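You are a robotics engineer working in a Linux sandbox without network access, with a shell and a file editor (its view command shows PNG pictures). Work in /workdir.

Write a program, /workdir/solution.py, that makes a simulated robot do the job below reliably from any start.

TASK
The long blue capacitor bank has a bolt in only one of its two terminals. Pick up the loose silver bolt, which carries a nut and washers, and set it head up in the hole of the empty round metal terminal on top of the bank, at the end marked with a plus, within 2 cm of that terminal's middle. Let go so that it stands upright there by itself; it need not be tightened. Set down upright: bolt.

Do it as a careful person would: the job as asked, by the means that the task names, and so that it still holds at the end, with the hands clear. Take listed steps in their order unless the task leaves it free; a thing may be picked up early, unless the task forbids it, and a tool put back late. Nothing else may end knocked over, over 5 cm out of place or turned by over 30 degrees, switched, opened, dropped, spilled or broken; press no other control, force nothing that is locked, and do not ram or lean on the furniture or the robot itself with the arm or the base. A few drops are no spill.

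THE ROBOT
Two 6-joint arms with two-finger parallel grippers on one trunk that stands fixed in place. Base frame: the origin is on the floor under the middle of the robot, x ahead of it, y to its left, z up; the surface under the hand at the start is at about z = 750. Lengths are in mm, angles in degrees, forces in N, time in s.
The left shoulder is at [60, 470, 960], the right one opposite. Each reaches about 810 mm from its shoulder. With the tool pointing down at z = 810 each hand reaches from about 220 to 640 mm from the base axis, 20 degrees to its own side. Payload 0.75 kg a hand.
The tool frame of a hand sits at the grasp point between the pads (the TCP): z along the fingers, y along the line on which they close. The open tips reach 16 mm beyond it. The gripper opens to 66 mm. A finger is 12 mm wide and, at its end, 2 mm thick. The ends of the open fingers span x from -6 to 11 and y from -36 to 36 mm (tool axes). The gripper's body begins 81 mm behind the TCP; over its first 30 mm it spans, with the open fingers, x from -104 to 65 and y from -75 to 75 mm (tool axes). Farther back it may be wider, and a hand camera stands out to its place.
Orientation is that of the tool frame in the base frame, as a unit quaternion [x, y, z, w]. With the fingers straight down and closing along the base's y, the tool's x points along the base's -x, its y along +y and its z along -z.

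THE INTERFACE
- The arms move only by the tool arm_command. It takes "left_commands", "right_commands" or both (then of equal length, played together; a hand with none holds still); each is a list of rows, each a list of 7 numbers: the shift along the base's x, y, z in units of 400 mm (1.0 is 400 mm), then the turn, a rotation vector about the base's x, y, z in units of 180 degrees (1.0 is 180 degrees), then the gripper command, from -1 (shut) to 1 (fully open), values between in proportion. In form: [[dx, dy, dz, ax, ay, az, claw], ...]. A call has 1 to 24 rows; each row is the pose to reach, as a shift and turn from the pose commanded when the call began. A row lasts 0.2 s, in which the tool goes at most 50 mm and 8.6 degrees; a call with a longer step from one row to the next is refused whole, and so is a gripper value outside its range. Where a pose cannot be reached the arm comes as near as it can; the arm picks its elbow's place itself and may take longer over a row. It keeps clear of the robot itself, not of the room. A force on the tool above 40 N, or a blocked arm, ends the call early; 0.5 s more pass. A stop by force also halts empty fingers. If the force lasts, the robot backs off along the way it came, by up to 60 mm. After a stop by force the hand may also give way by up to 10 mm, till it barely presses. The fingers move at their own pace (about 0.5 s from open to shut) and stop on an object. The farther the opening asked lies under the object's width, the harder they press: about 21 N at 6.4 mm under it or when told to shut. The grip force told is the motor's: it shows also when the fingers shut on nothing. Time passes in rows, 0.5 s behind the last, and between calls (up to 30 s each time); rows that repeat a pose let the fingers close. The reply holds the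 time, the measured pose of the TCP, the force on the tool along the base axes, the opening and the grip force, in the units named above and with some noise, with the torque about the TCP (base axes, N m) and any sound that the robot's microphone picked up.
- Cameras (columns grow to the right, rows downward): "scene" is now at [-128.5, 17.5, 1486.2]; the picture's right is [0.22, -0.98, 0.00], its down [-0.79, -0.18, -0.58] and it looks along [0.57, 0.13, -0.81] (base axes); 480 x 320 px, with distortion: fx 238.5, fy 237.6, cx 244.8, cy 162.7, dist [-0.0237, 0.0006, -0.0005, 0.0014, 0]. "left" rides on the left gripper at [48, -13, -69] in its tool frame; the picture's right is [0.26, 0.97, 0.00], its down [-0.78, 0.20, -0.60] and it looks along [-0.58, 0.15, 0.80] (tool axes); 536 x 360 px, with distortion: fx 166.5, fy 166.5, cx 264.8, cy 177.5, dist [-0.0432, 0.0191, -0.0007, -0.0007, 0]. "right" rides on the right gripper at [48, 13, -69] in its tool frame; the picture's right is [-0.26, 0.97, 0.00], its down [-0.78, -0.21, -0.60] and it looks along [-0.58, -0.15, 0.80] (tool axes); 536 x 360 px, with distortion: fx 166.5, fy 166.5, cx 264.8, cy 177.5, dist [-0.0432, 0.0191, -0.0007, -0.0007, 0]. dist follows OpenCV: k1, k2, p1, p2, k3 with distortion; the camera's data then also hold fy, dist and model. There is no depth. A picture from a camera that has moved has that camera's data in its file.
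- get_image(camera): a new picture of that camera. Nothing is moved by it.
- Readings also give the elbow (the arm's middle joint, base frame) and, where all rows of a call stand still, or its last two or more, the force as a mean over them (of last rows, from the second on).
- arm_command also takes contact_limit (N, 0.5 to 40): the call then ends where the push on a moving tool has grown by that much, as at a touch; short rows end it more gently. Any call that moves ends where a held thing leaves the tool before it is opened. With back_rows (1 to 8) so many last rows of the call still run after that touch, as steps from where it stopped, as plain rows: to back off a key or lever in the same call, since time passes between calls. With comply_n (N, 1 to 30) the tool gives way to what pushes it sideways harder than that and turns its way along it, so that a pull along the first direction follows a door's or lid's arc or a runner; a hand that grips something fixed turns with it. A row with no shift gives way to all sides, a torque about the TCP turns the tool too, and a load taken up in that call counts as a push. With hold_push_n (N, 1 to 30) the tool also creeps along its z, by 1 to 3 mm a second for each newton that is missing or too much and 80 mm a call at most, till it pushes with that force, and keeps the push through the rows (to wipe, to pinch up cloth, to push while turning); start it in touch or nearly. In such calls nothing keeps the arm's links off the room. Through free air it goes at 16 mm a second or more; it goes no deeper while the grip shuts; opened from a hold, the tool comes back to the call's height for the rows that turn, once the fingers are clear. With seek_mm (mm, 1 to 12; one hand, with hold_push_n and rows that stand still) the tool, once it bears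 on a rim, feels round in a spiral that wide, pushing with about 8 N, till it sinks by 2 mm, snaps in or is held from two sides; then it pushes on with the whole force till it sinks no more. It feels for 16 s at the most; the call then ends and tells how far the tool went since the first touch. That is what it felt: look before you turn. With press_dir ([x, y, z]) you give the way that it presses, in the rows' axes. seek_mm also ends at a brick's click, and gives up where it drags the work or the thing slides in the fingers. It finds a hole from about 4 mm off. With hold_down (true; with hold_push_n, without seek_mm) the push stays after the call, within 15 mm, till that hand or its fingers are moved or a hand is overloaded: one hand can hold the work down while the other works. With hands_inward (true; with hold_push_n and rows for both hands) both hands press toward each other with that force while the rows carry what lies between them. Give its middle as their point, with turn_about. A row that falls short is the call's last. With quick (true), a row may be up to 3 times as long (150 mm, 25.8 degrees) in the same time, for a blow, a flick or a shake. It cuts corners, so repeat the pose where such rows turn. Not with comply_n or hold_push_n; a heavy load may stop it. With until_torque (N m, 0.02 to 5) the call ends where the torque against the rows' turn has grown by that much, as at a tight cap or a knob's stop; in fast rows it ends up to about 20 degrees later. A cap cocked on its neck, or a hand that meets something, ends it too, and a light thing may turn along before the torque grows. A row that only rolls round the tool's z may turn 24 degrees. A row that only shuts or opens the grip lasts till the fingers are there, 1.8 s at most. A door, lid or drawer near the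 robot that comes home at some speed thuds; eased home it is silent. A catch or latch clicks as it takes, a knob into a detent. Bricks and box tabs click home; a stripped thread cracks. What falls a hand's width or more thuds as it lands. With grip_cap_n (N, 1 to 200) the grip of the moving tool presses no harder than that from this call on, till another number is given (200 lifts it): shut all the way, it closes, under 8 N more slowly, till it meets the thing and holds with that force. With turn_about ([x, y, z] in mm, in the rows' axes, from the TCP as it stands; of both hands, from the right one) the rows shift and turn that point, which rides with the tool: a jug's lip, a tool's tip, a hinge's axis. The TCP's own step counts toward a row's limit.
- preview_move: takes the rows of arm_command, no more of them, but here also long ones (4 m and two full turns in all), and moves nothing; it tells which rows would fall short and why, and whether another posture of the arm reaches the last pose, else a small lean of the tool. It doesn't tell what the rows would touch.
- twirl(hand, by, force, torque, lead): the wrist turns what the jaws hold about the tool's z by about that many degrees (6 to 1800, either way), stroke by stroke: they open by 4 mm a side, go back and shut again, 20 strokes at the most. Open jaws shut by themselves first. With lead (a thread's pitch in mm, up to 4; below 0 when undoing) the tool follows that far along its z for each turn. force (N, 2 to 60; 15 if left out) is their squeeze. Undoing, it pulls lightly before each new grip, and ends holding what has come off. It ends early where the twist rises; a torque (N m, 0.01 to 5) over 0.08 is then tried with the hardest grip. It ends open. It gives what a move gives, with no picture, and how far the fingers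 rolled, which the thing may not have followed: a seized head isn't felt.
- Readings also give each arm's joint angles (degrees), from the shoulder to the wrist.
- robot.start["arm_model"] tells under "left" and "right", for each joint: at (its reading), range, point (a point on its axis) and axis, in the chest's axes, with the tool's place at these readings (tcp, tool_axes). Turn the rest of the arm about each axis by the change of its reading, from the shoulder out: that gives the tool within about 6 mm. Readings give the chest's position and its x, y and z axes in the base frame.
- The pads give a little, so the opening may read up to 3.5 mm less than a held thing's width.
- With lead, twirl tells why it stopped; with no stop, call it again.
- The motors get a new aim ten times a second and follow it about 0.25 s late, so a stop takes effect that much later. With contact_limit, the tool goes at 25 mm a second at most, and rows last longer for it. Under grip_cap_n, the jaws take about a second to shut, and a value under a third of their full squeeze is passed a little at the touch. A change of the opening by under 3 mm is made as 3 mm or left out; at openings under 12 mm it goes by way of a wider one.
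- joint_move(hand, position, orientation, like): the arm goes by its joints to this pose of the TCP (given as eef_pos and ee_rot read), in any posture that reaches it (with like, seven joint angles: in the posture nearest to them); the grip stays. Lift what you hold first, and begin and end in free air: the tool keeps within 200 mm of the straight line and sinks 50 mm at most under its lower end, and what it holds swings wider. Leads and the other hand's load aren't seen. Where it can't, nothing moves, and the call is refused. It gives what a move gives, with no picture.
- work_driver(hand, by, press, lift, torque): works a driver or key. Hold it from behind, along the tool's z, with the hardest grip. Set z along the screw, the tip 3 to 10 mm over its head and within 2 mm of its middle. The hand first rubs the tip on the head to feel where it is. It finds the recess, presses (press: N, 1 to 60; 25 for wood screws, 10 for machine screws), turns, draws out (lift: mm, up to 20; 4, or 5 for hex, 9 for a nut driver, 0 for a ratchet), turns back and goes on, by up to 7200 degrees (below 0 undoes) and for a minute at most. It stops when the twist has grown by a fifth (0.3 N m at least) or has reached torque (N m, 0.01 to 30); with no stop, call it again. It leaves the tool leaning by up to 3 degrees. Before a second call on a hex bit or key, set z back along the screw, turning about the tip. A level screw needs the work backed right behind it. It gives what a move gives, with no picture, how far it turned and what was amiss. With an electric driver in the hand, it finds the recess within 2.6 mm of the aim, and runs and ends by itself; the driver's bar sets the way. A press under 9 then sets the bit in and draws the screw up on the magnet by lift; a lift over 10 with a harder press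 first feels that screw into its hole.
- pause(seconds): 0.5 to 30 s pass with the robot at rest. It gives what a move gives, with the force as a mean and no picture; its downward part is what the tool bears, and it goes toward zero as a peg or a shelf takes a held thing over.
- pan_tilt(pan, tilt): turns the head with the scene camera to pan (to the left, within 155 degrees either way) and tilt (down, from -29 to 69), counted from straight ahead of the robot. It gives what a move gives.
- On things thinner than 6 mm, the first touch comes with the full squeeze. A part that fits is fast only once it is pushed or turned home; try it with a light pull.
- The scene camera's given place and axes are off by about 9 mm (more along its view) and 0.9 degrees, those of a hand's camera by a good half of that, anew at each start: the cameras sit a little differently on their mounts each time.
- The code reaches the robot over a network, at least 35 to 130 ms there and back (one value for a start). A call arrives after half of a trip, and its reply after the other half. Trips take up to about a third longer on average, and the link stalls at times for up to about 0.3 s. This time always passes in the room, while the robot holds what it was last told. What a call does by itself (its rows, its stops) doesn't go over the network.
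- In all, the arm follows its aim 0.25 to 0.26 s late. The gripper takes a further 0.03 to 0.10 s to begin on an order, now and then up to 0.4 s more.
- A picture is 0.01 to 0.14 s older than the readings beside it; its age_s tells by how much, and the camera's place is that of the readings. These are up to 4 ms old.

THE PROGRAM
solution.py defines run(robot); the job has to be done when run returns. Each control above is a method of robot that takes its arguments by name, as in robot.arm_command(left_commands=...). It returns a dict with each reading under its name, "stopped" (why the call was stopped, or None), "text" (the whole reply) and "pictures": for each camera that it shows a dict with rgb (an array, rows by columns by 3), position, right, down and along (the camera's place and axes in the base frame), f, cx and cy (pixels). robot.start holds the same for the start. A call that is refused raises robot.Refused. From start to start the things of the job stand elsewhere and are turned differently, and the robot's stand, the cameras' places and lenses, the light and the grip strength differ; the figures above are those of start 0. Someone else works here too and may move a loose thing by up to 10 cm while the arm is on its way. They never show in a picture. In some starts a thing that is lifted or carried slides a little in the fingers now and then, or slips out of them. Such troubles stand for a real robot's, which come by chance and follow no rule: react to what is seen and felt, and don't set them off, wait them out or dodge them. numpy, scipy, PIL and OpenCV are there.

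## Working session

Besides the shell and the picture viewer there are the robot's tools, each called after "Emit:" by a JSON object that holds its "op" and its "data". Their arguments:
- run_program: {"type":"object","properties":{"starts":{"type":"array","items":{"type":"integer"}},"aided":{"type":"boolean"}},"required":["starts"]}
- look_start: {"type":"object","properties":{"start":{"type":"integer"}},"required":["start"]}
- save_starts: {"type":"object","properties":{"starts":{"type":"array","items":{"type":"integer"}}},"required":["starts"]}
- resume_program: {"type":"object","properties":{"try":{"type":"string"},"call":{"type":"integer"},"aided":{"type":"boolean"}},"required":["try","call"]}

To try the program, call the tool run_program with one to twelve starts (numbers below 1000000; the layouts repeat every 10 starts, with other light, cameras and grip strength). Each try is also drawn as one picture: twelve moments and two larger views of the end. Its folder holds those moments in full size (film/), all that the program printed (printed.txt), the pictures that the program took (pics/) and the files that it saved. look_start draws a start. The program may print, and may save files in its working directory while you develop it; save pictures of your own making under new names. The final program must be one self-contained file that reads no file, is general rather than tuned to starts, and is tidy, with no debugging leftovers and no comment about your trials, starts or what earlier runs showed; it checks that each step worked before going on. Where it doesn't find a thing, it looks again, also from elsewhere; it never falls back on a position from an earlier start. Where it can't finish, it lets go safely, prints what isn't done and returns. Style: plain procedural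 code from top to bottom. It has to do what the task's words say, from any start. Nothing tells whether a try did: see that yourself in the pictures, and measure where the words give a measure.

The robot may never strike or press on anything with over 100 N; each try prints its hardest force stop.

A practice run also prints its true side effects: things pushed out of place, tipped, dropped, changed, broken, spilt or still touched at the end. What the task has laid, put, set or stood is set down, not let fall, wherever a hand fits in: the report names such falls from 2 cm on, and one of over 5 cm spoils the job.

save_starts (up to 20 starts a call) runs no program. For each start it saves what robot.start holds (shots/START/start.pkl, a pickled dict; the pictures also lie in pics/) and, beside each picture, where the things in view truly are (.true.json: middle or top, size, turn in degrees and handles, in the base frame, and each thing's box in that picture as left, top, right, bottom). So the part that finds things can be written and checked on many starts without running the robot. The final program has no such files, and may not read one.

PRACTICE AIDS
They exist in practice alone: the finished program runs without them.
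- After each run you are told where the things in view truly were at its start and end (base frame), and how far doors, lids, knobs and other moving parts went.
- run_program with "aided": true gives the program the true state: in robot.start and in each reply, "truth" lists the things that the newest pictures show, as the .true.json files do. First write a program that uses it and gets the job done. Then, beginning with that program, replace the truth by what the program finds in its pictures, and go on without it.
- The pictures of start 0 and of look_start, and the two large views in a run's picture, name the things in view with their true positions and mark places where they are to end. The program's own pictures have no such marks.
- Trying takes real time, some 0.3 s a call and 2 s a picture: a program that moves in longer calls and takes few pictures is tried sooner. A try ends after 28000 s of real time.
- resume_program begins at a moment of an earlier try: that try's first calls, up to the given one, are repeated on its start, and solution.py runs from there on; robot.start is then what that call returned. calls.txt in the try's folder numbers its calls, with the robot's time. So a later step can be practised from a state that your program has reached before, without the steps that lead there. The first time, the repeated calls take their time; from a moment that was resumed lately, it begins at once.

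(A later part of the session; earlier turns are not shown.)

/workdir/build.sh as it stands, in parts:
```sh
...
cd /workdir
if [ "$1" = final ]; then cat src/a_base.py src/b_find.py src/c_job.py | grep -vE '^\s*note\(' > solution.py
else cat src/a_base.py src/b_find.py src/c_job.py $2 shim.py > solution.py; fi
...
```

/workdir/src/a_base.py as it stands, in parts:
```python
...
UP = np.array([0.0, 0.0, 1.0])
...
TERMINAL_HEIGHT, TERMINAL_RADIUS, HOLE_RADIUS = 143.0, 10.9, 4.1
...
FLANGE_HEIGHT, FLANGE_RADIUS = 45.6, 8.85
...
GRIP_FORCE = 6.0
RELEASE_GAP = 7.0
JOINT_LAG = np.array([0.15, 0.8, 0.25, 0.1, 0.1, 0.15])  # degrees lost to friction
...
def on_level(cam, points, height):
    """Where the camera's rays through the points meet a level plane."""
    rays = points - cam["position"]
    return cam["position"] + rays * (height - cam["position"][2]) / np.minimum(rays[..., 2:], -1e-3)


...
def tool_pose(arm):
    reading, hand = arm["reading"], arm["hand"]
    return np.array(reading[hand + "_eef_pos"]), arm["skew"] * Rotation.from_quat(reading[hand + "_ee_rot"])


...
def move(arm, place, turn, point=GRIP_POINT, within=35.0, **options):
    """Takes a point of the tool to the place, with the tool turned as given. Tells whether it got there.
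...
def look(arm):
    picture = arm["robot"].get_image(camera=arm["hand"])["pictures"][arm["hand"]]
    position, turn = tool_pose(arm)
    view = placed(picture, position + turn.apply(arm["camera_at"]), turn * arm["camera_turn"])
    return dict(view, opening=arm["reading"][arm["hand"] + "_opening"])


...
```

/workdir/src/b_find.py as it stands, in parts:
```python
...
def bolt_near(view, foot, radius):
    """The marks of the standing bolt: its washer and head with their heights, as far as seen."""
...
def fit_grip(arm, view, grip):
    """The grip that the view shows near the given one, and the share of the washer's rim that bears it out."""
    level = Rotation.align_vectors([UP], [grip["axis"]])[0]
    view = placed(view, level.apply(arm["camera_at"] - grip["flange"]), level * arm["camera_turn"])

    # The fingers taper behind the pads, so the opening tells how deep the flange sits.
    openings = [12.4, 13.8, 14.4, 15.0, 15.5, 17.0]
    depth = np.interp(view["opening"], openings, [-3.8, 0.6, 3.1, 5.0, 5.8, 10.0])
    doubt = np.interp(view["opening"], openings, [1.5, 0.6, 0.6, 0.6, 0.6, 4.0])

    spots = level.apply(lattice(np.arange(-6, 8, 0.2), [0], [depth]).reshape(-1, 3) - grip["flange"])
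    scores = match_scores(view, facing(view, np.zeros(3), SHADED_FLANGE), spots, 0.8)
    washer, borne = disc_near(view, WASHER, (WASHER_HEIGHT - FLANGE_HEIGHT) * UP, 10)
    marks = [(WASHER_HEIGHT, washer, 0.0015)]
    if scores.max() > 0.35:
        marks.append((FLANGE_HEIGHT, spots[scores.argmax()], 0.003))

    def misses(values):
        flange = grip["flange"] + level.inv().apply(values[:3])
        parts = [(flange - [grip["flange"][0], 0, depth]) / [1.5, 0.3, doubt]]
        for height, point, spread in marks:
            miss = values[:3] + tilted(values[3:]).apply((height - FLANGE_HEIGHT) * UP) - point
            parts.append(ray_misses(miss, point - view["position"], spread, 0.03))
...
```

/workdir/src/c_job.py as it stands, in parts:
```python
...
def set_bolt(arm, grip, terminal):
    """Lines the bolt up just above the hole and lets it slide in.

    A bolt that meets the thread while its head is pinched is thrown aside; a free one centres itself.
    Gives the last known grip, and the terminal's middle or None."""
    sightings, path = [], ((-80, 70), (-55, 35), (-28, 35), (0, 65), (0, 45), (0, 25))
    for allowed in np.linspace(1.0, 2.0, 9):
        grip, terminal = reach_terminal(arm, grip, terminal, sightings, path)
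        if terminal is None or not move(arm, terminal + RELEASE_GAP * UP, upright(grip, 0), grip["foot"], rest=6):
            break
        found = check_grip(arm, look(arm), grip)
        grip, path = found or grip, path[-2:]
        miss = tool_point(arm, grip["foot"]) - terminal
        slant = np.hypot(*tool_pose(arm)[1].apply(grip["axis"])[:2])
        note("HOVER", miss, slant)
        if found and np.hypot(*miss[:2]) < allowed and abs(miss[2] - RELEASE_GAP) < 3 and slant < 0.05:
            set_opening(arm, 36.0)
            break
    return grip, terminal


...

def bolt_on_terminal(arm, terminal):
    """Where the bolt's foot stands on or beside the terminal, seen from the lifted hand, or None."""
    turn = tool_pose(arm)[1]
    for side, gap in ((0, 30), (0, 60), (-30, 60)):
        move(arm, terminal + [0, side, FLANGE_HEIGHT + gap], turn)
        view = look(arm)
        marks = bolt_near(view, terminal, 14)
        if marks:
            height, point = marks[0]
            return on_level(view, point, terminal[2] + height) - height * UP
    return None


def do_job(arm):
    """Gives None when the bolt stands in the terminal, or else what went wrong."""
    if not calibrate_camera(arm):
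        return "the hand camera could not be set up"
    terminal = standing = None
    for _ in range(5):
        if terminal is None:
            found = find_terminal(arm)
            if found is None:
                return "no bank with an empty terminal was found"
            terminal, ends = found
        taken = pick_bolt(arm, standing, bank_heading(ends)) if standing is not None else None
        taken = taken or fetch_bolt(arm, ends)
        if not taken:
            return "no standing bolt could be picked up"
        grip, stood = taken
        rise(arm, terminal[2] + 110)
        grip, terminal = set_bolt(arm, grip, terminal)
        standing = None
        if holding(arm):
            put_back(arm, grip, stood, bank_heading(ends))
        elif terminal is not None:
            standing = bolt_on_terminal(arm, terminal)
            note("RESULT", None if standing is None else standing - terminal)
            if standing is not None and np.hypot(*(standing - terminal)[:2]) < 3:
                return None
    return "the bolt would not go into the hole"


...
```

Emit:
{"op": "run_program", "data": {"starts": [120,121,122,124], "aided": true}}

```text
start 120: the program ran to its end; ended at 409 s after 365 calls; force stops 0; side effects: plus bolt tipped; picture: runs/058_start120/film.png
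truly, at the start (base frame, mm): plus terminal bolt middle [248.0, 105.0, 776.0], turned -128.0 degrees; supercapacitor bank middle [335.0, 49.0, 821.0], turned -82.0 degrees; load resistor middle [380.0, -430.0, 757.0], turned -78.0 degrees; test lamp middle [500.0, -450.0, 771.0], turned -98.0 degrees; glass fuse middle [470.0, -535.0, 753.0], turned -65.0 degrees; hand fan middle [246.0, 428.0, 831.0], turned 51.0 degrees; spanner middle [270.0, -500.0, 754.0], turned -82.0 degrees; ceramic fuse middle [510.0, -547.0, 753.0], turned -105.0 degrees; marker pen middle [370.0, -640.0, 759.0], turned 7.0 degrees; nine-volt battery middle [620.0, -415.0, 774.0], turned -80.0 degrees; black alligator clip lever middle [352.0, -260.0, 756.0], turned to -0.0 degrees (shut 0.0, open 38.0); round battery middle [600.0, -540.0, 757.0], turned -82.0 degrees; nine-volt battery middle [632.0, -465.0, 774.0], turned -105.0 degrees; black alligator clip middle [359.0, -257.0, 756.0], turned 138.0 degrees; minus terminal bolt middle [359.0, -117.0, 919.0], turned -82.0 degrees; pen middle [350.0, -710.0, 755.0], turned -6.0 degrees
truly, at the end (base frame, mm): plus terminal bolt middle [272.0, 99.0, 762.0], turned -74.0 degrees; supercapacitor bank middle [335.0, 49.0, 821.0], turned -82.0 degrees; fan rotor middle [246.0, 428.0, 858.0], turned to -0.0 degrees (shut 0.0, open 360.0); hand fan middle [246.0, 428.0, 831.0], turned 51.0 degrees; power adapter middle [486.0, 322.0, 791.0], turned -115.0 degrees; fan button middle [260.0, 417.0, 792.0], slid to -0.0 (shut 0.0, open 2.0); adapter plus wire middle [352.0, 322.0, 759.0]; power strip middle [427.0, 374.0, 766.0], turned -115.0 degrees; load resistor middle [380.0, -430.0, 757.0], turned -78.0 degrees; adapter cord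 middle [488.0, 238.0, 771.0]; test lamp middle [500.0, -450.0, 771.0], turned -98.0 degrees; fan stand middle [246.0, 428.0, 763.0], turned 51.0 degrees; spanner middle [270.0, -500.0, 754.0], turned -82.0 degrees; ceramic fuse middle [510.0, -547.0, 753.0], turned -105.0 degrees; tied hank of adapter cord middle [464.0, 175.0, 758.0], turned -90.0 degrees; minus terminal bolt middle [359.0, -117.0, 919.0], turned -82.0 degrees
truly, parts that move: black alligator clip lever turns from 0 (shut) to 38 (open) degrees: -0 at the start, -0 to -0 on the way, -0 at the end; minus terminal washer slides from 0 (shut) to 43 (open) mm: -0 at the start, -0 to -0 on the way, -0 at the end; red alligator clip lever turns from 0 (shut) to 38 (open) degrees: -0 at the start, -0 to -0 on the way, -0 at the end; red probe-end clip lever turns from 0 (shut) to 38 (open) degrees: 3.4 at the start, 3.4 to 3.4 on the way, 3.4 at the end; plus terminal washer slides from 0 (shut) to 27 (open) mm: -0.2 at the start, -0.2 to 0 on the way, 0 at the end; fan rotor turns from 0 (shut) to 360 (open) degrees: -0 at the start, -0 to -0 on the way, -0 at the end; pliers handle turns from 0 (shut) to 34 (open) degrees: 5 at the start, 5 to 5 on the way, 5 at the end; minus terminal nut turns from 0 (shut) to 12470 (open) degrees: 90 at the start, 90 to 90 on the way, 90 at the end
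Not done: x fell.

start 121: the program ran to its end; ended at 340 s after 286 calls; force stops 0; side effects: plus bolt tipped; picture: runs/058_start121/film.png
truly, at the start (base frame, mm): plus terminal bolt middle [302.0, -20.0, 776.0], turned -111.0 degrees; supercapacitor bank middle [385.0, 49.0, 821.0], turned -82.0 degrees; minus terminal bolt middle [409.0, -117.0, 919.0], turned -82.0 degrees; minus terminal nut middle [409.0, -117.0, 900.0], turned to 90.0 degrees (shut 0.0, open 12470.0); minus terminal washer middle [409.0, -117.0, 894.0], slid to -0.0 (shut 0.0, open 43.0); fan rotor middle [296.0, 428.0, 858.0], turned to -0.0 degrees (shut 0.0, open 360.0); plus terminal washer middle [302.0, -20.0, 758.0], slid to -0.2 (shut 0.0, open 27.0); hand fan middle [296.0, 428.0, 831.0], turned 51.0 degrees; red tape marker middle [405.0, 369.0, 776.0], turned -91.0 degrees; adapter plus wire middle [419.0, 392.0, 779.0]; pliers handle middle [317.0, -197.0, 756.0], turned to 5.0 degrees (shut 0.0, open 34.0); power adapter middle [536.0, 322.0, 791.0], turned -115.0 degrees; pliers middle [338.0, -199.0, 756.0], turned 81.0 degrees; adapter plus wire middle [402.0, 322.0, 759.0]; power strip middle [477.0, 374.0, 766.0], turned -115.0 degrees; taped splice middle [424.0, 273.0, 755.0], turned -90.0 degrees
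truly, at the end (base frame, mm): plus terminal bolt middle [334.0, 2.0, 762.0], turned -65.0 degrees; supercapacitor bank middle [385.0, 49.0, 821.0], turned -82.0 degrees; hand fan middle [296.0, 428.0, 831.0], turned 51.0 degrees; minus terminal bolt middle [409.0, -117.0, 919.0], turned -82.0 degrees; adapter plus wire middle [402.0, 322.0, 759.0]; power adapter middle [536.0, 322.0, 791.0], turned -115.0 degrees; minus terminal nut middle [409.0, -117.0, 900.0], turned to 90.0 degrees (shut 0.0, open 12470.0); power strip middle [477.0, 374.0, 766.0], turned -115.0 degrees; minus spring washer middle [409.0, -117.0, 896.0], slid to 0.3 (shut 0.0, open 44.0); minus terminal washer middle [409.0, -117.0, 894.0], slid to -0.0 (shut 0.0, open 43.0); fan stand middle [296.0, 428.0, 763.0], turned 51.0 degrees; load resistor middle [430.0, -430.0, 757.0], turned -78.0 degrees; adapter cord middle [538.0, 238.0, 771.0]; spanner middle [320.0, -500.0, 754.0], turned -82.0 degrees; red tape flag middle [469.0, 196.0, 752.0], turned -90.0 degrees; black alligator clip lever middle [402.0, -260.0, 756.0], turned to -0.0 degrees (shut 0.0, open 38.0)
truly, parts that move: minus terminal nut turns from 0 (shut) to 12470 (open) degrees: 90 at the start, 90 to 90 on the way, 90 at the end; minus terminal washer slides from 0 (shut) to 43 (open) mm: -0 at the start, -0 to -0 on the way, -0 at the end; fan rotor turns from 0 (shut) to 360 (open) degrees: -0 at the start, -0 to -0 on the way, -0 at the end; plus terminal washer slides from 0 (shut) to 27 (open) mm: -0.2 at the start, -0.2 to -0 on the way, -0 at the end; pliers handle turns from 0 (shut) to 34 (open) degrees: 5 at the start, 5 to 5 on the way, 5 at the end; red alligator clip lever turns from 0 (shut) to 38 (open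) degrees: -0 at the start, -0 to -0 on the way, -0 at the end; black alligator clip lever turns from 0 (shut) to 38 (open) degrees: -0 at the start, -0 to -0 on the way, -0 at the end; plus terminal nut turns from 0 (shut) to 7862 (open) degrees: 90 at the start, 90 to 90 on the way, 90 at the end
Not done: x fell.

start 122: the program ran to its end; ended at 594 s after 502 calls; force stops 0; side effects: none; picture: runs/058_start122/film.png
truly, at the start (base frame, mm): plus terminal bolt middle [302.0, 42.0, 776.0], turned -154.0 degrees; supercapacitor bank middle [385.0, 49.0, 821.0], turned -82.0 degrees; minus terminal bolt middle [409.0, -117.0, 919.0], turned -82.0 degrees; minus terminal nut middle [409.0, -117.0, 900.0], turned to 90.0 degrees (shut 0.0, open 12470.0); minus terminal washer middle [409.0, -117.0, 894.0], slid to -0.0 (shut 0.0, open 43.0); plus terminal nut middle [302.0, 42.0, 765.0], turned to 90.0 degrees (shut 0.0, open 7862.0); plus terminal washer middle [302.0, 42.0, 758.0], slid to -0.2 (shut 0.0, open 27.0); fan rotor middle [296.0, 428.0, 858.0], turned to -0.0 degrees (shut 0.0, open 360.0); hand fan middle [296.0, 428.0, 831.0], turned 51.0 degrees; pliers handle middle [317.0, -197.0, 756.0], turned to 5.0 degrees (shut 0.0, open 34.0); pliers middle [338.0, -199.0, 756.0], turned 81.0 degrees; fan button middle [310.0, 416.0, 792.0], slid to -0.0 (shut 0.0, open 2.0); adapter minus wire middle [480.0, 66.0, 752.0]; black meter lead middle [516.0, 22.0, 762.0]; red tape marker middle [405.0, 368.0, 776.0], turned -91.0 degrees; red meter lead middle [518.0, 43.0, 764.0]
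truly, at the end (base frame, mm): plus terminal bolt middle [288.0, 33.0, 776.0], turned -154.0 degrees; supercapacitor bank middle [385.0, 49.0, 821.0], turned -82.0 degrees; hand fan middle [296.0, 428.0, 831.0], turned 51.0 degrees; fan button middle [310.0, 416.0, 792.0], slid to -0.0 (shut 0.0, open 2.0); minus terminal bolt middle [409.0, -117.0, 919.0], turned -82.0 degrees; power adapter middle [536.0, 322.0, 791.0], turned -115.0 degrees; minus terminal nut middle [409.0, -117.0, 900.0], turned to 90.0 degrees (shut 0.0, open 12470.0); power strip middle [477.0, 374.0, 766.0], turned -115.0 degrees; minus terminal washer middle [409.0, -117.0, 894.0], slid to -0.0 (shut 0.0, open 43.0); fan stand middle [297.0, 427.0, 763.0], turned 51.0 degrees; adapter plus wire middle [455.0, 223.0, 755.0]; load resistor middle [430.0, -430.0, 757.0], turned -78.0 degrees; red alligator clip middle [473.0, 225.0, 756.0], turned -15.0 degrees; adapter cord middle [538.0, 238.0, 771.0]; spanner middle [320.0, -500.0, 754.0], turned -82.0 degrees; red tape flag middle [470.0, 196.0, 752.0], turned -90.0 degrees
truly, parts that move: minus terminal nut turns from 0 (shut) to 12470 (open) degrees: 90 at the start, 90 to 90 on the way, 90 at the end; minus terminal washer slides from 0 (shut) to 43 (open) mm: -0 at the start, -0 to -0 on the way, -0 at the end; plus terminal nut turns from 0 (shut) to 7862 (open) degrees: 90 at the start, 90 to 90 on the way, 90 at the end; plus terminal washer slides from 0 (shut) to 27 (open) mm: -0.2 at the start, -0.2 to -0.2 on the way, -0.2 at the end; fan rotor turns from 0 (shut) to 360 (open) degrees: -0 at the start, -0 to -0 on the way, -0 at the end; pliers handle turns from 0 (shut) to 34 (open) degrees: 5 at the start, 5 to 5 on the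 way, 5 at the end; fan button slides from 0 (shut) to 2 (open) mm: -0 at the start, -0 to -0 on the way, -0 at the end; red alligator clip lever turns from 0 (shut) to 38 (open) degrees: -0 at the start, -0 to -0 on the way, -0 at the end
The bolt stands in the plus terminal.

start 124: the program ran to its end; ended at 61 s after 43 calls; force stops 0; side effects: plus bolt tipped; picture: runs/058_start124/film.png
truly, at the start (base frame, mm): plus terminal bolt middle [237.0, -12.0, 776.0], turned -113.0 degrees; supercapacitor bank middle [335.0, 49.0, 821.0], turned -82.0 degrees; minus terminal bolt middle [359.0, -117.0, 919.0], turned -82.0 degrees; minus terminal nut middle [359.0, -117.0, 900.0], turned to 90.0 degrees (shut 0.0, open 12470.0); minus terminal washer middle [359.0, -117.0, 894.0], slid to -0.0 (shut 0.0, open 43.0); fan rotor middle [246.0, 428.0, 858.0], turned to -0.0 degrees (shut 0.0, open 360.0); plus terminal washer middle [237.0, -12.0, 758.0], slid to -0.2 (shut 0.0, open 27.0); hand fan middle [246.0, 428.0, 831.0], turned 51.0 degrees; red tape marker middle [355.0, 369.0, 776.0], turned -91.0 degrees; adapter plus wire middle [369.0, 392.0, 779.0]; power adapter middle [486.0, 322.0, 791.0], turned -115.0 degrees; red-flagged bare wire end middle [391.0, 422.0, 779.0], turned -90.0 degrees; pliers handle middle [267.0, -197.0, 756.0], turned to 5.0 degrees (shut 0.0, open 34.0); pliers middle [288.0, -199.0, 756.0], turned 81.0 degrees; adapter plus wire middle [352.0, 322.0, 759.0]; power strip middle [427.0, 374.0, 766.0], turned -115.0 degrees
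truly, at the end (base frame, mm): plus terminal bolt middle [273.0, 16.0, 762.0], turned -39.0 degrees; supercapacitor bank middle [335.0, 49.0, 821.0], turned -82.0 degrees; hand fan middle [246.0, 428.0, 831.0], turned 51.0 degrees; power adapter middle [486.0, 322.0, 791.0], turned -115.0 degrees; minus terminal bolt middle [359.0, -117.0, 919.0], turned -82.0 degrees; power strip middle [427.0, 374.0, 766.0], turned -115.0 degrees; minus terminal nut middle [359.0, -117.0, 900.0], turned to 90.0 degrees (shut 0.0, open 12470.0); minus spring washer middle [359.0, -117.0, 896.0], slid to 0.3 (shut 0.0, open 44.0); minus terminal washer middle [359.0, -117.0, 894.0], slid to -0.0 (shut 0.0, open 43.0); adapter cord middle [488.0, 238.0, 771.0]; load resistor middle [380.0, -430.0, 757.0], turned -78.0 degrees; fan stand middle [246.0, 428.0, 763.0], turned 51.0 degrees; red tape flag middle [419.0, 196.0, 752.0], turned -90.0 degrees; tied hank of adapter cord middle [464.0, 175.0, 758.0], turned -90.0 degrees; test lamp middle [500.0, -450.0, 771.0], turned -98.0 degrees; spanner middle [270.0, -500.0, 754.0], turned -82.0 degrees
truly, parts that move: minus terminal nut turns from 0 (shut) to 12470 (open) degrees: 90 at the start, 90 to 90 on the way, 90 at the end; minus terminal washer slides from 0 (shut) to 43 (open) mm: -0 at the start, -0 to -0 on the way, -0 at the end; fan rotor turns from 0 (shut) to 360 (open) degrees: -0 at the start, -0 to -0 on the way, -0 at the end; plus terminal washer slides from 0 (shut) to 27 (open) mm: -0.2 at the start, -0.2 to 0 on the way, 0 at the end; pliers handle turns from 0 (shut) to 34 (open) degrees: 5 at the start, 5 to 5 on the way, 5 at the end; red alligator clip lever turns from 0 (shut) to 38 (open) degrees: -0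 at the start, -0 to -0 on the way, -0 at the end; fan button slides from 0 (shut) to 2 (open) mm: -0 at the start, -0 to -0 on the way, -0 at the end; plus terminal nut turns from 0 (shut) to 7862 (open) degrees: 90 at the start, 90 to 90 on the way, 90 at the end
Not done: x fell.
```

```bash
cd /workdir && for r in runs/058*; do echo $r $(cat $r/printed.txt); grep TRIAL $r/notes.txt | cut -d' ' -f4- | sort -k1,1n; done
```

```text
runs/058_start120 Not done: x fell.
2 1.0 14.5 0.227 [0.128 0.124] 0.917 [-0.010 0.000] [0.000 0.000 -1.0] [-0.400 0.200 -0.500]
2 1.0 14.7 -0.229 [-0.101 0.192] 0.900 [-0.020 0.000] [0.000 0.000 -1.0] [-0.500 0.300 -0.800]
2 1.0 14.9 1.6 [0.315 -0.369] 0.900 [-0.010 0.000] [0.000 0.000 -1.0] [-0.200 -0.200 -0.900]
2 3.0 14.5 1.5 [0.138 0.196] 0.900 [0.030 0.000] [-1.0 0.000 -3.0] [-0.600 1.1 -1.2]
4 3.0 15.1 -0.432 [0.058 0.119] 0.883 [-0.010 0.000] [0.000 0.000 -3.0] [0.300 -0.100 -0.200]
4 3.0 15.1 0.358 [0.770 0.207] 0.983 [-0.010 0.000] [0.000 0.000 -3.0] [-0.300 0.700 -1.1]
4 4.0 14.5 -0.654 [0.022 0.072] 0.917 [-0.020 0.000] [1.0 0.000 -4.0] [-0.500 0.000 -0.500]
4 5.0 14.7 0.661 [0.611 0.167] 0.883 [0.030 0.010] [-1.0 0.000 -5.0] [-0.100 0.100 -0.700]
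7 6.0 14.3 0.184 [8.8 1.2] 0.267 [-0.010 0.000] [37.0 3.0 -20.0] [-0.300 -0.200 -0.400]
7 6.0 14.7 -0.268 [0.786 0.169] 0.950 [-0.030 0.000] [1.0 0.000 -6.0] [-0.500 0.000 -0.800]
7 7.0 14.9 0.615 [-0.620 0.379] 0.967 [-0.010 0.010] [0.000 0.000 -7.0] [-0.600 0.600 -0.400]
7 8.0 14.7 1.3 [-0.239 0.072] 0.883 [0.040 0.010] [-1.0 0.000 -8.0] [-0.600 1.1 -1.0]
7 8.0 15.1 0.397 [0.888 0.325] 0.950 [0.000 0.000] [0.000 0.000 -8.0] [0.000 0.600 -1.5]
runs/058_start121 Not done: x fell.
2 0.000 14.0 0.981 [0.137 -0.106] 0.650 [0.000 -0.010] [0.000 0.000 0.000] [0.200 0.100 -0.300]
2 0.000 15.3 5.0 [-0.339 0.466] 0.633 [0.080 0.000] [-2.0 0.000 0.000] [0.600 -0.900 -0.300]
2 2.0 14.0 -0.002 [1.6 0.562] 0.700 [-0.010 0.010] [1.0 0.000 -2.0] [-0.600 1.3 -2.5]
4 1.0 14.7 1.9 [0.215 -0.106] 0.750 [0.000 -0.010] [1.0 0.000 -1.0] [0.100 -0.500 -1.3]
4 2.0 15.1 1.4 [0.654 0.052] 0.767 [-0.020 -0.010] [0.000 1.0 -2.0] [-0.400 -0.100 -0.300]
4 5.0 15.2 0.335 [1.1 0.580] 0.567 [-0.020 0.000] [1.0 0.000 -5.0] [0.100 0.200 -0.600]
7 5.0 15.2 2.6 [0.029 0.095] 0.817 [0.010 -0.010] [0.000 0.000 -5.0] [1.2 -0.100 0.200]
7 6.0 13.9 -0.221 [1.0 0.260] 0.683 [0.000 0.000] [0.000 0.000 -6.0] [0.100 0.400 -1.6]
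7 6.0 14.6 0.126 [6.7 4.0] 0.133 [-0.020 -0.010] [31.0 11.0 -20.0] [-0.900 -0.100 -1.1]
7 7.0 15.0 1.4 [0.966 0.010] 0.633 [-0.020 -0.010] [0.000 0.000 -7.0] [0.300 0.100 -0.600]
runs/058_start122 The bolt stands in the plus terminal.
2 0.000 14.7 1.5 [1.1 0.061] 0.833 [-0.020 -0.020] [1.0 1.0 0.000] [-0.500 -0.400 -0.600]
2 1.0 14.2 5.0 [-0.466 0.169] 0.933 [0.080 0.010] [-2.0 -1.0 -1.0] [0.300 -0.500 -0.100]
2 2.0 15.2 1.6 [1.4 0.363] 0.850 [-0.020 -0.010] [1.0 0.000 -2.0] [0.400 0.600 -0.600]
2 3.0 14.7 5.4 [-0.148 0.067] 0.767 [0.050 0.000] [-2.0 0.000 -3.0] [0.600 0.700 -0.100]
2 4.0 14.1 5.3 [-0.627 0.412] 0.867 [0.120 0.010] [-3.0 -1.0 -4.0] [0.400 0.300 -0.200]
2 4.0 14.2 5.4 [-0.447 0.440] 0.817 [0.090 0.010] [-2.0 0.000 -4.0] [0.800 0.900 -0.300]
4 4.0 14.7 5.6 [-1.7 -0.258] 0.900 [0.120 0.010] [-3.0 -1.0 -4.0] [0.500 -1.1 -0.200]
4 5.0 14.6 5.3 [-0.331 0.280] 0.817 [0.070 0.010] [-2.0 0.000 -5.0] [0.400 0.300 -0.200]
4 7.0 14.2 5.3 [-1.0 0.542] 0.933 [0.130 0.010] [-4.0 -1.0 -7.0] [-0.200 0.500 -0.600]
4 7.0 14.6 4.5 [-1.1 0.010] 0.767 [0.120 0.020] [-3.0 -1.0 -7.0] [0.300 -0.500 0.100]
4 7.0 14.6 4.7 [-0.783 0.645] 0.900 [0.070 0.010] [-2.0 0.000 -7.0] [0.300 0.500 -0.500]
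4 7.0 14.6 4.9 [-0.477 0.358] 0.850 [0.120 0.020] [-2.0 -1.0 -7.0] [0.500 -0.100 -0.800]
7 10.0 14.6 4.9 [-1.4 0.242] 0.833 [0.110 0.010] [-3.0 0.000 -10.0] [0.300 -0.400 -0.200]
7 5.0 15.2 2.5 [0.219 -0.264] 0.950 [-0.020 -0.010] [1.0 -1.0 -5.0] [0.100 0.500 -0.600]
7 7.0 14.7 2.1 [1.4 0.532] 0.767 [-0.020 -0.020] [1.0 1.0 -7.0] [-0.600 1.4 -2.0]
7 8.0 14.1 5.1 [-0.627 0.225] 0.833 [0.130 0.020] [-3.0 -1.0 -8.0] [0.600 -0.600 -0.300]
7 8.0 14.7 4.7 [-0.805 0.153] 0.767 [0.090 0.010] [-3.0 0.000 -8.0] [0.500 0.300 -0.200]
7 9.0 14.1 5.1 [-1.5 0.391] 0.783 [0.150 0.010] [-4.0 0.000 -9.0] [-0.100 0.000 -0.300]
runs/058_start124 Not done: x fell.
7 6.0 14.4 0.973 [8.9 6.1] 0.167 [-0.020 -0.010] [35.0 26.0 -20.0] [-0.400 -0.100 -0.200]
```

```bash
cd /workdir; for s in 110 111 113; do echo == $s; awk '/TRIAL/{buf=""} {buf=buf"\n"$0} END{print buf}' runs/057_start$s/notes.txt | grep -E "LANDED|GRIP|held|HOVER|STOP|truth" | cut -c1-125 | sed -n '7,22p'; done; grep -E "held" runs/058_start122/notes.txt | cut -c1-110 | sed -n '1,24p'
```

```text
== 110
#396 v165 LANDED [0.423 0.468 1.2]
#398 v165    truth [[288.0 254.0 919.0] -167.0 893.0] [0.000 0.000] [318.0 98.0 821.0]
#398 v166 held [1.1 -0.115 8.4] up [0.008 -0.020] 0.900 0.621 open 16.8
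#398 v166 GRIP 16.8 6.5 [2.6 0.040 4.3]
#399 v166 STOPPED stopped in row 6 (left hand): the held thing left the tool; the commanded pose is now the measured one
#399 v166 TEXT stopped in row 6 (left hand): the held thing left the tool; the commanded pose is now the measured one
== 111
#108 v42 LANDED [1.3 1.2 -0.806]
#110 v42    truth [[360.0 207.0 919.0] -130.0 893.0] [0.000 0.000] [383.0 49.0 821.0]
#110 v43 held [1.3 -0.009 3.3] up [0.009 0.001] 0.917 0.645 open 14.5
#110 v43 GRIP 14.5 7.4 [1.9 -0.501 2.2]
#114 v43    truth [[363.0 131.0 989.0] -136.0 962.0] [-0.090 -0.050] [380.0 64.0 821.0]
#114 v44 held [2.1 0.007 5.4] up [-0.077 -0.058] 0.767 0.602 open 15.2
#114 v44 held [2.0 0.002 5.3] up [-0.080 -0.055] 0.833 0.609 open 15.2
#116 v44    truth [[352.0 163.0 956.0] -137.0 930.0] [0.000 0.000] [380.0 64.0 821.0]
#116 v45 held [2.0 0.002 5.3] up [0.012 -0.003] 0.917 0.586 open 15.2
#118 v45    truth [[354.0 193.0 957.0] -138.0 931.0] [-0.020 0.010] [380.0 64.0 821.0]
#118 v46 held [2.0 -0.003 5.3] up [-0.004 0.002] 0.933 0.579 open 15.2
#120 v46    truth [[352.0 221.0 982.0] -137.0 956.0] [0.000 -0.010] [380.0 64.0 821.0]
#120 v47 held [2.0 -0.002 5.3] up [0.010 -0.007] 0.983 0.631 open 15.2
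#122 v47    truth [[356.0 220.0 971.0] -137.0 945.0] [-0.020 0.020] [380.0 64.0 821.0]
#122 v48 held [2.0 -0.003 5.3] up [-0.014 0.015] 0.967 0.644 open 15.2
#124 v48    truth [[354.0 221.0 945.0] -137.0 919.0] [-0.010 0.000] [380.0 64.0 821.0]
== 113
#65 v24 LANDED [-0.540 0.739 1.0]
#67 v24    truth [[363.0 256.0 919.0] 171.0 893.0] [0.000 0.000] [385.0 99.0 821.0]
#67 v25 held [-0.138 -0.011 3.7] up [0.031 0.024] 0.800 0.543 open 14.6
#67 v25 GRIP 14.6 5.8 [0.457 -0.368 3.9]
#71 v25    truth [[363.0 178.0 984.0] 165.0 957.0] [-0.050 -0.020] [383.0 99.0 821.0]
#71 v26 held [0.557 0.005 5.3] up [-0.024 0.016] 0.817 0.667 open 15.2
#73 v26    truth [[363.0 196.0 957.0] 165.0 931.0] [-0.030 -0.030] [383.0 99.0 821.0]
#73 v27 held [0.591 0.002 5.3] up [-0.004 0.001] 0.933 0.589 open 15.2
#75 v27    truth [[358.0 226.0 955.0] 165.0 929.0] [-0.030 -0.020] [383.0 99.0 821.0]
#75 v28 held [0.796 -0.001 5.3] up [-0.010 0.002] 0.950 0.658 open 15.2
#77 v28    truth [[360.0 255.0 981.0] 164.0 955.0] [-0.020 -0.010] [383.0 99.0 821.0]
#77 v29 held [0.612 -0.001 5.3] up [0.011 -0.008] 0.933 0.634 open 15.2
#79 v29    truth [[361.0 256.0 962.0] 165.0 936.0] [-0.030 -0.010] [383.0 99.0 821.0]
#79 v30 held [0.605 -0.001 5.3] up [-0.003 0.008] 0.933 0.651 open 15.2
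#81 v30    truth [[360.0 257.0 940.0] 165.0 914.0] [-0.040 -0.010] [383.0 99.0 821.0]
#81 v31 held [0.602 -0.001 5.3] up [-0.005 0.005] 0.933 0.678 open 15.2
#31 v10 held [0.183 0.001 1.8] up [0.029 0.046] 0.567 0.153 open 14.1
#34 v11 held [0.112 0.001 1.8] up [-0.019 0.018] 0.650 0.204 open 14.1
#36 v12 held [5.5 0.009 1.9] up [-0.165 -0.023] 0.733 0.413 open 14.1
#36 v12 held [5.0 -0.007 1.8] up [-0.150 -0.024] 0.733 0.421 open 14.1
#38 v13 held [5.1 -0.001 1.9] up [0.009 0.012] 0.700 0.120 open 14.1
#58 v21 held [-0.206 0.000 3.6] up [0.016 0.006] 0.617 0.242 open 14.6
#61 v22 held [-0.333 0.000 3.7] up [-0.009 0.021] 0.767 0.188 open 14.6
#63 v23 held [4.9 0.008 3.8] up [-0.163 -0.013] 0.800 0.412 open 14.6
#63 v23 held [4.4 -0.004 3.7] up [-0.148 -0.011] 0.817 0.409 open 14.6
#65 v24 held [4.5 -0.000 3.8] up [0.003 0.008] 0.717 0.146 open 14.6
#85 v32 held [1.9 0.000 2.2] up [0.010 0.023] 0.600 0.240 open 14.2
#88 v33 held [1.8 0.000 2.2] up [0.005 0.008] 0.800 0.265 open 14.2
#90 v34 held [5.3 0.009 2.3] up [-0.115 -0.003] 0.850 0.417 open 14.2
#90 v34 held [5.0 -0.003 2.2] up [-0.103 -0.001] 0.833 0.416 open 14.2
#92 v35 held [5.0 0.000 2.2] up [0.013 -0.001] 0.733 0.136 open 14.2
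#112 v43 held [2.5 0.001 4.0] up [-0.004 0.039] 0.650 0.265 open 14.7
#115 v44 held [2.5 0.001 4.0] up [-0.010 0.022] 0.767 0.297 open 14.7
#117 v45 held [1.7 -0.009 4.0] up [0.024 0.016] 0.733 0.362 open 14.7
#119 v46 held [2.1 0.008 4.1] up [-0.030 -0.001] 0.700 0.488 open 14.7
#139 v54 held [0.998 -0.000 4.6] up [0.016 -0.013] 0.783 0.271 open 14.9
#142 v55 held [0.942 0.000 4.0] up [-0.003 0.022] 0.833 0.246 open 14.7
#144 v56 held [5.5 0.008 4.1] up [-0.142 -0.013] 0.783 0.365 open 14.7
#144 v56 held [5.5 -0.000 4.0] up [-0.139 -0.012] 0.833 0.306 open 14.7
#146 v57 held [5.6 0.000 4.1] up [-0.004 -0.007] 0.600 0.124 open 14.7
```

```bash
cd /workdir && for s in 111 113; do echo == $s; tail -22 runs/057_start$s/notes.txt | cut -c1-135; done
```

```text
== 111
#134 v54 held [2.4 0.011 2.7] up [0.173 -0.376] 0.150 0.391 open 15.2
#134 v54 held [5.2 -0.158 -0.118] up [0.212 -0.129] 0.383 0.612 open 15.2
#134 v54 held [5.7 -0.082 -0.104] up [0.205 -0.196] 0.367 0.436 open 15.2
#134 v54 held [1.9 -0.046 4.8] up [0.751 -0.168] 0.233 0.672 open 15.2
#134 v54 held [1.9 0.009 5.4] up [0.745 -0.213] 0.250 0.716 open 15.2
#134 v54 terminal [362.5 226.2 892.3] 0.438 0.583
#134 v54 triangulate [355.2 225.9 897.2] [1.0 -1.0 -2.6] 6.4
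#135 v54 MOVE 0.607 35.0 [355.2 225.9 922.2]
#136 v54    truth [[369.0 215.0 967.0] -103.0 953.0] [-0.980 0.170] [379.0 64.0 821.0]
#136 v55 held [4.5 -0.023 -0.504] up [0.199 -0.279] 0.450 0.547 open 15.2
#136 v55 held [5.0 0.016 5.3] up [-0.019 -0.355] 0.267 0.343 open 15.2
#136 v55 held [3.6 -0.117 2.1] up [0.184 -0.027] 0.333 0.524 open 15.2
#136 v55 held [3.7 0.154 2.0] up [0.160 0.265] 0.100 0.593 open 15.2
#136 v55 held [2.2 -0.131 4.3] up [0.145 0.167] 0.167 0.562 open 15.2
#136 v55 held [5.2 -0.163 0.093] up [0.206 -0.095] 0.300 0.615 open 15.2
#136 v55 held [4.2 -0.100 1.5] up [0.180 -0.112] 0.383 0.445 open 15.2
#136 v55 held [5.9 -0.119 -0.231] up [0.226 -0.288] 0.217 0.685 open 15.2
#136 v55 held [7.6 0.026 5.4] up [0.008 -0.222] 0.383 0.349 open 15.2
#136 v55 terminal [360.7 227.0 893.6] 0.792 0.750
#136 v55 triangulate [357.9 227.0 895.5] [1.1 -1.1 -2.7] 9.4
#137 v55 MOVE 7.3 35.0 [351.6 228.1 1130.0]
#138 v55 MOVE 13.8 35.0 [360.0 330.0 1130.0]
== 113
#83 v32 HOVER [-6.0 9.7 7.5] 0.276
#84 v32 MOVE 2.7 35.0 [357.0 245.8 939.0]
#85 v32    truth [[361.0 256.0 959.0] 167.0 933.0] [-0.040 -0.010] [383.0 99.0 821.0]
#85 v33 held [1.4 -0.005 2.7] up [-0.009 -0.002] 0.900 0.602 open 14.3
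#85 v33 terminal [355.2 247.2 898.2] 1.0 1.0
#85 v33 triangulate [357.3 246.5 893.6] [1.0 4.6 -2.3] 2.2
#86 v33 MOVE 1.0 35.0 [357.3 246.5 918.6]
#87 v33    truth [[360.0 255.0 937.0] 167.0 911.0] [-0.030 -0.010] [383.0 99.0 821.0]
#87 v34 held [1.2 -0.007 2.6] up [0.007 0.005] 0.833 0.625 open 14.3
#87 v34 terminal [353.4 246.8 903.1] 0.667 0.250
#87 v34 triangulate [357.3 247.3 895.6] [1.3 4.5 -2.1] 3.2
#88 v34 MOVE 0.679 35.0 [357.3 247.3 899.6]
#89 v34    truth [[360.0 256.0 919.0] 169.0 893.0] [0.000 0.000] [383.0 99.0 821.0]
#89 v35 held [1.0 -0.001 2.3] up [0.044 0.015] 0.817 0.553 open 14.2
#89 v35 HOVER [-2.1 -1.2 4.3] 0.046
#90 v35 MOVE 3.5 35.0 [357.3 247.3 940.6]
#91 v35    truth [[362.0 254.0 955.0] 170.0 928.0] [-0.050 0.040] [381.0 101.0 821.0]
#91 v36 held [1.4 -0.004 4.3] up [-0.023 0.051] 0.783 0.602 open 14.8
#91 v36 terminal [349.5 246.8 898.3] 1.0 1.0
#91 v36 triangulate [351.1 247.3 896.0] [1.5 4.4 -2.1] 14.1
#92 v36 MOVE 6.2 35.0 [357.7 246.0 1130.0]
#93 v36 MOVE 2.2 35.0 [360.0 330.0 1130.0]
```

```bash
cd /workdir && python - <<'EOF'
p='src/b_find.py'; s=open(p).read()
assert '[-3.8, 0.6, 3.1, 5.0, 5.8, 10.0]' in s
s=s.replace('[-3.8, 0.6, 3.1, 5.0, 5.8, 10.0]','[-4.6, -0.2, 2.3, 4.2, 5.0, 9.2]').replace('if scores.max() > 0.35:','if scores.max() > 0.47:')
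open(p,'w').write(s)
p='src/a_base.py'; s=open(p).read()
s=s.replace('RELEASE_GAP = 7.0','RELEASE_GAP = 6.5')
open(p,'w').write(s)
p='src/c_job.py'; s=open(p).read()
s=s.replace('np.linspace(1.0, 2.0, 9)','np.linspace(0.7, 1.8, 9)')
old=s[s.index('def bolt_on_terminal('):s.index('def do_job(')]
new='''def in_hole(foot, terminal):
    return foot is not None and np.hypot(*(foot - terminal)[:2]) < HOLE_RADIUS - 0.6


def bolt_on_terminal(arm, terminal):
    """Where the bolt's foot stands on the terminal, seen from the lifted hand, or None.

    The thread holds a seated bolt fast, so it counts as beside the hole only if all views agree."""
    turn, foot = tool_pose(arm)[1], None
    for side, gap in ((0, 30), (0, 60), (-30, 60)):
        move(arm, terminal + [0, side, FLANGE_HEIGHT + gap], turn)
        view = look(arm)
        marks = bolt_near(view, terminal, 14)
        if marks:
            height, point = marks[0]
            foot = on_level(view, point, terminal[2] + height) - height * UP
        if in_hole(foot, terminal):
            break
    return foot


'''
s=s.replace(old,new)
s=s.replace('if standing is not None and np.hypot(*(standing - terminal)[:2]) < 3:','if in_hole(standing, terminal):')
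open(p,'w').write(s)
EOF
./build.sh dev
```

```text
(no output)
```

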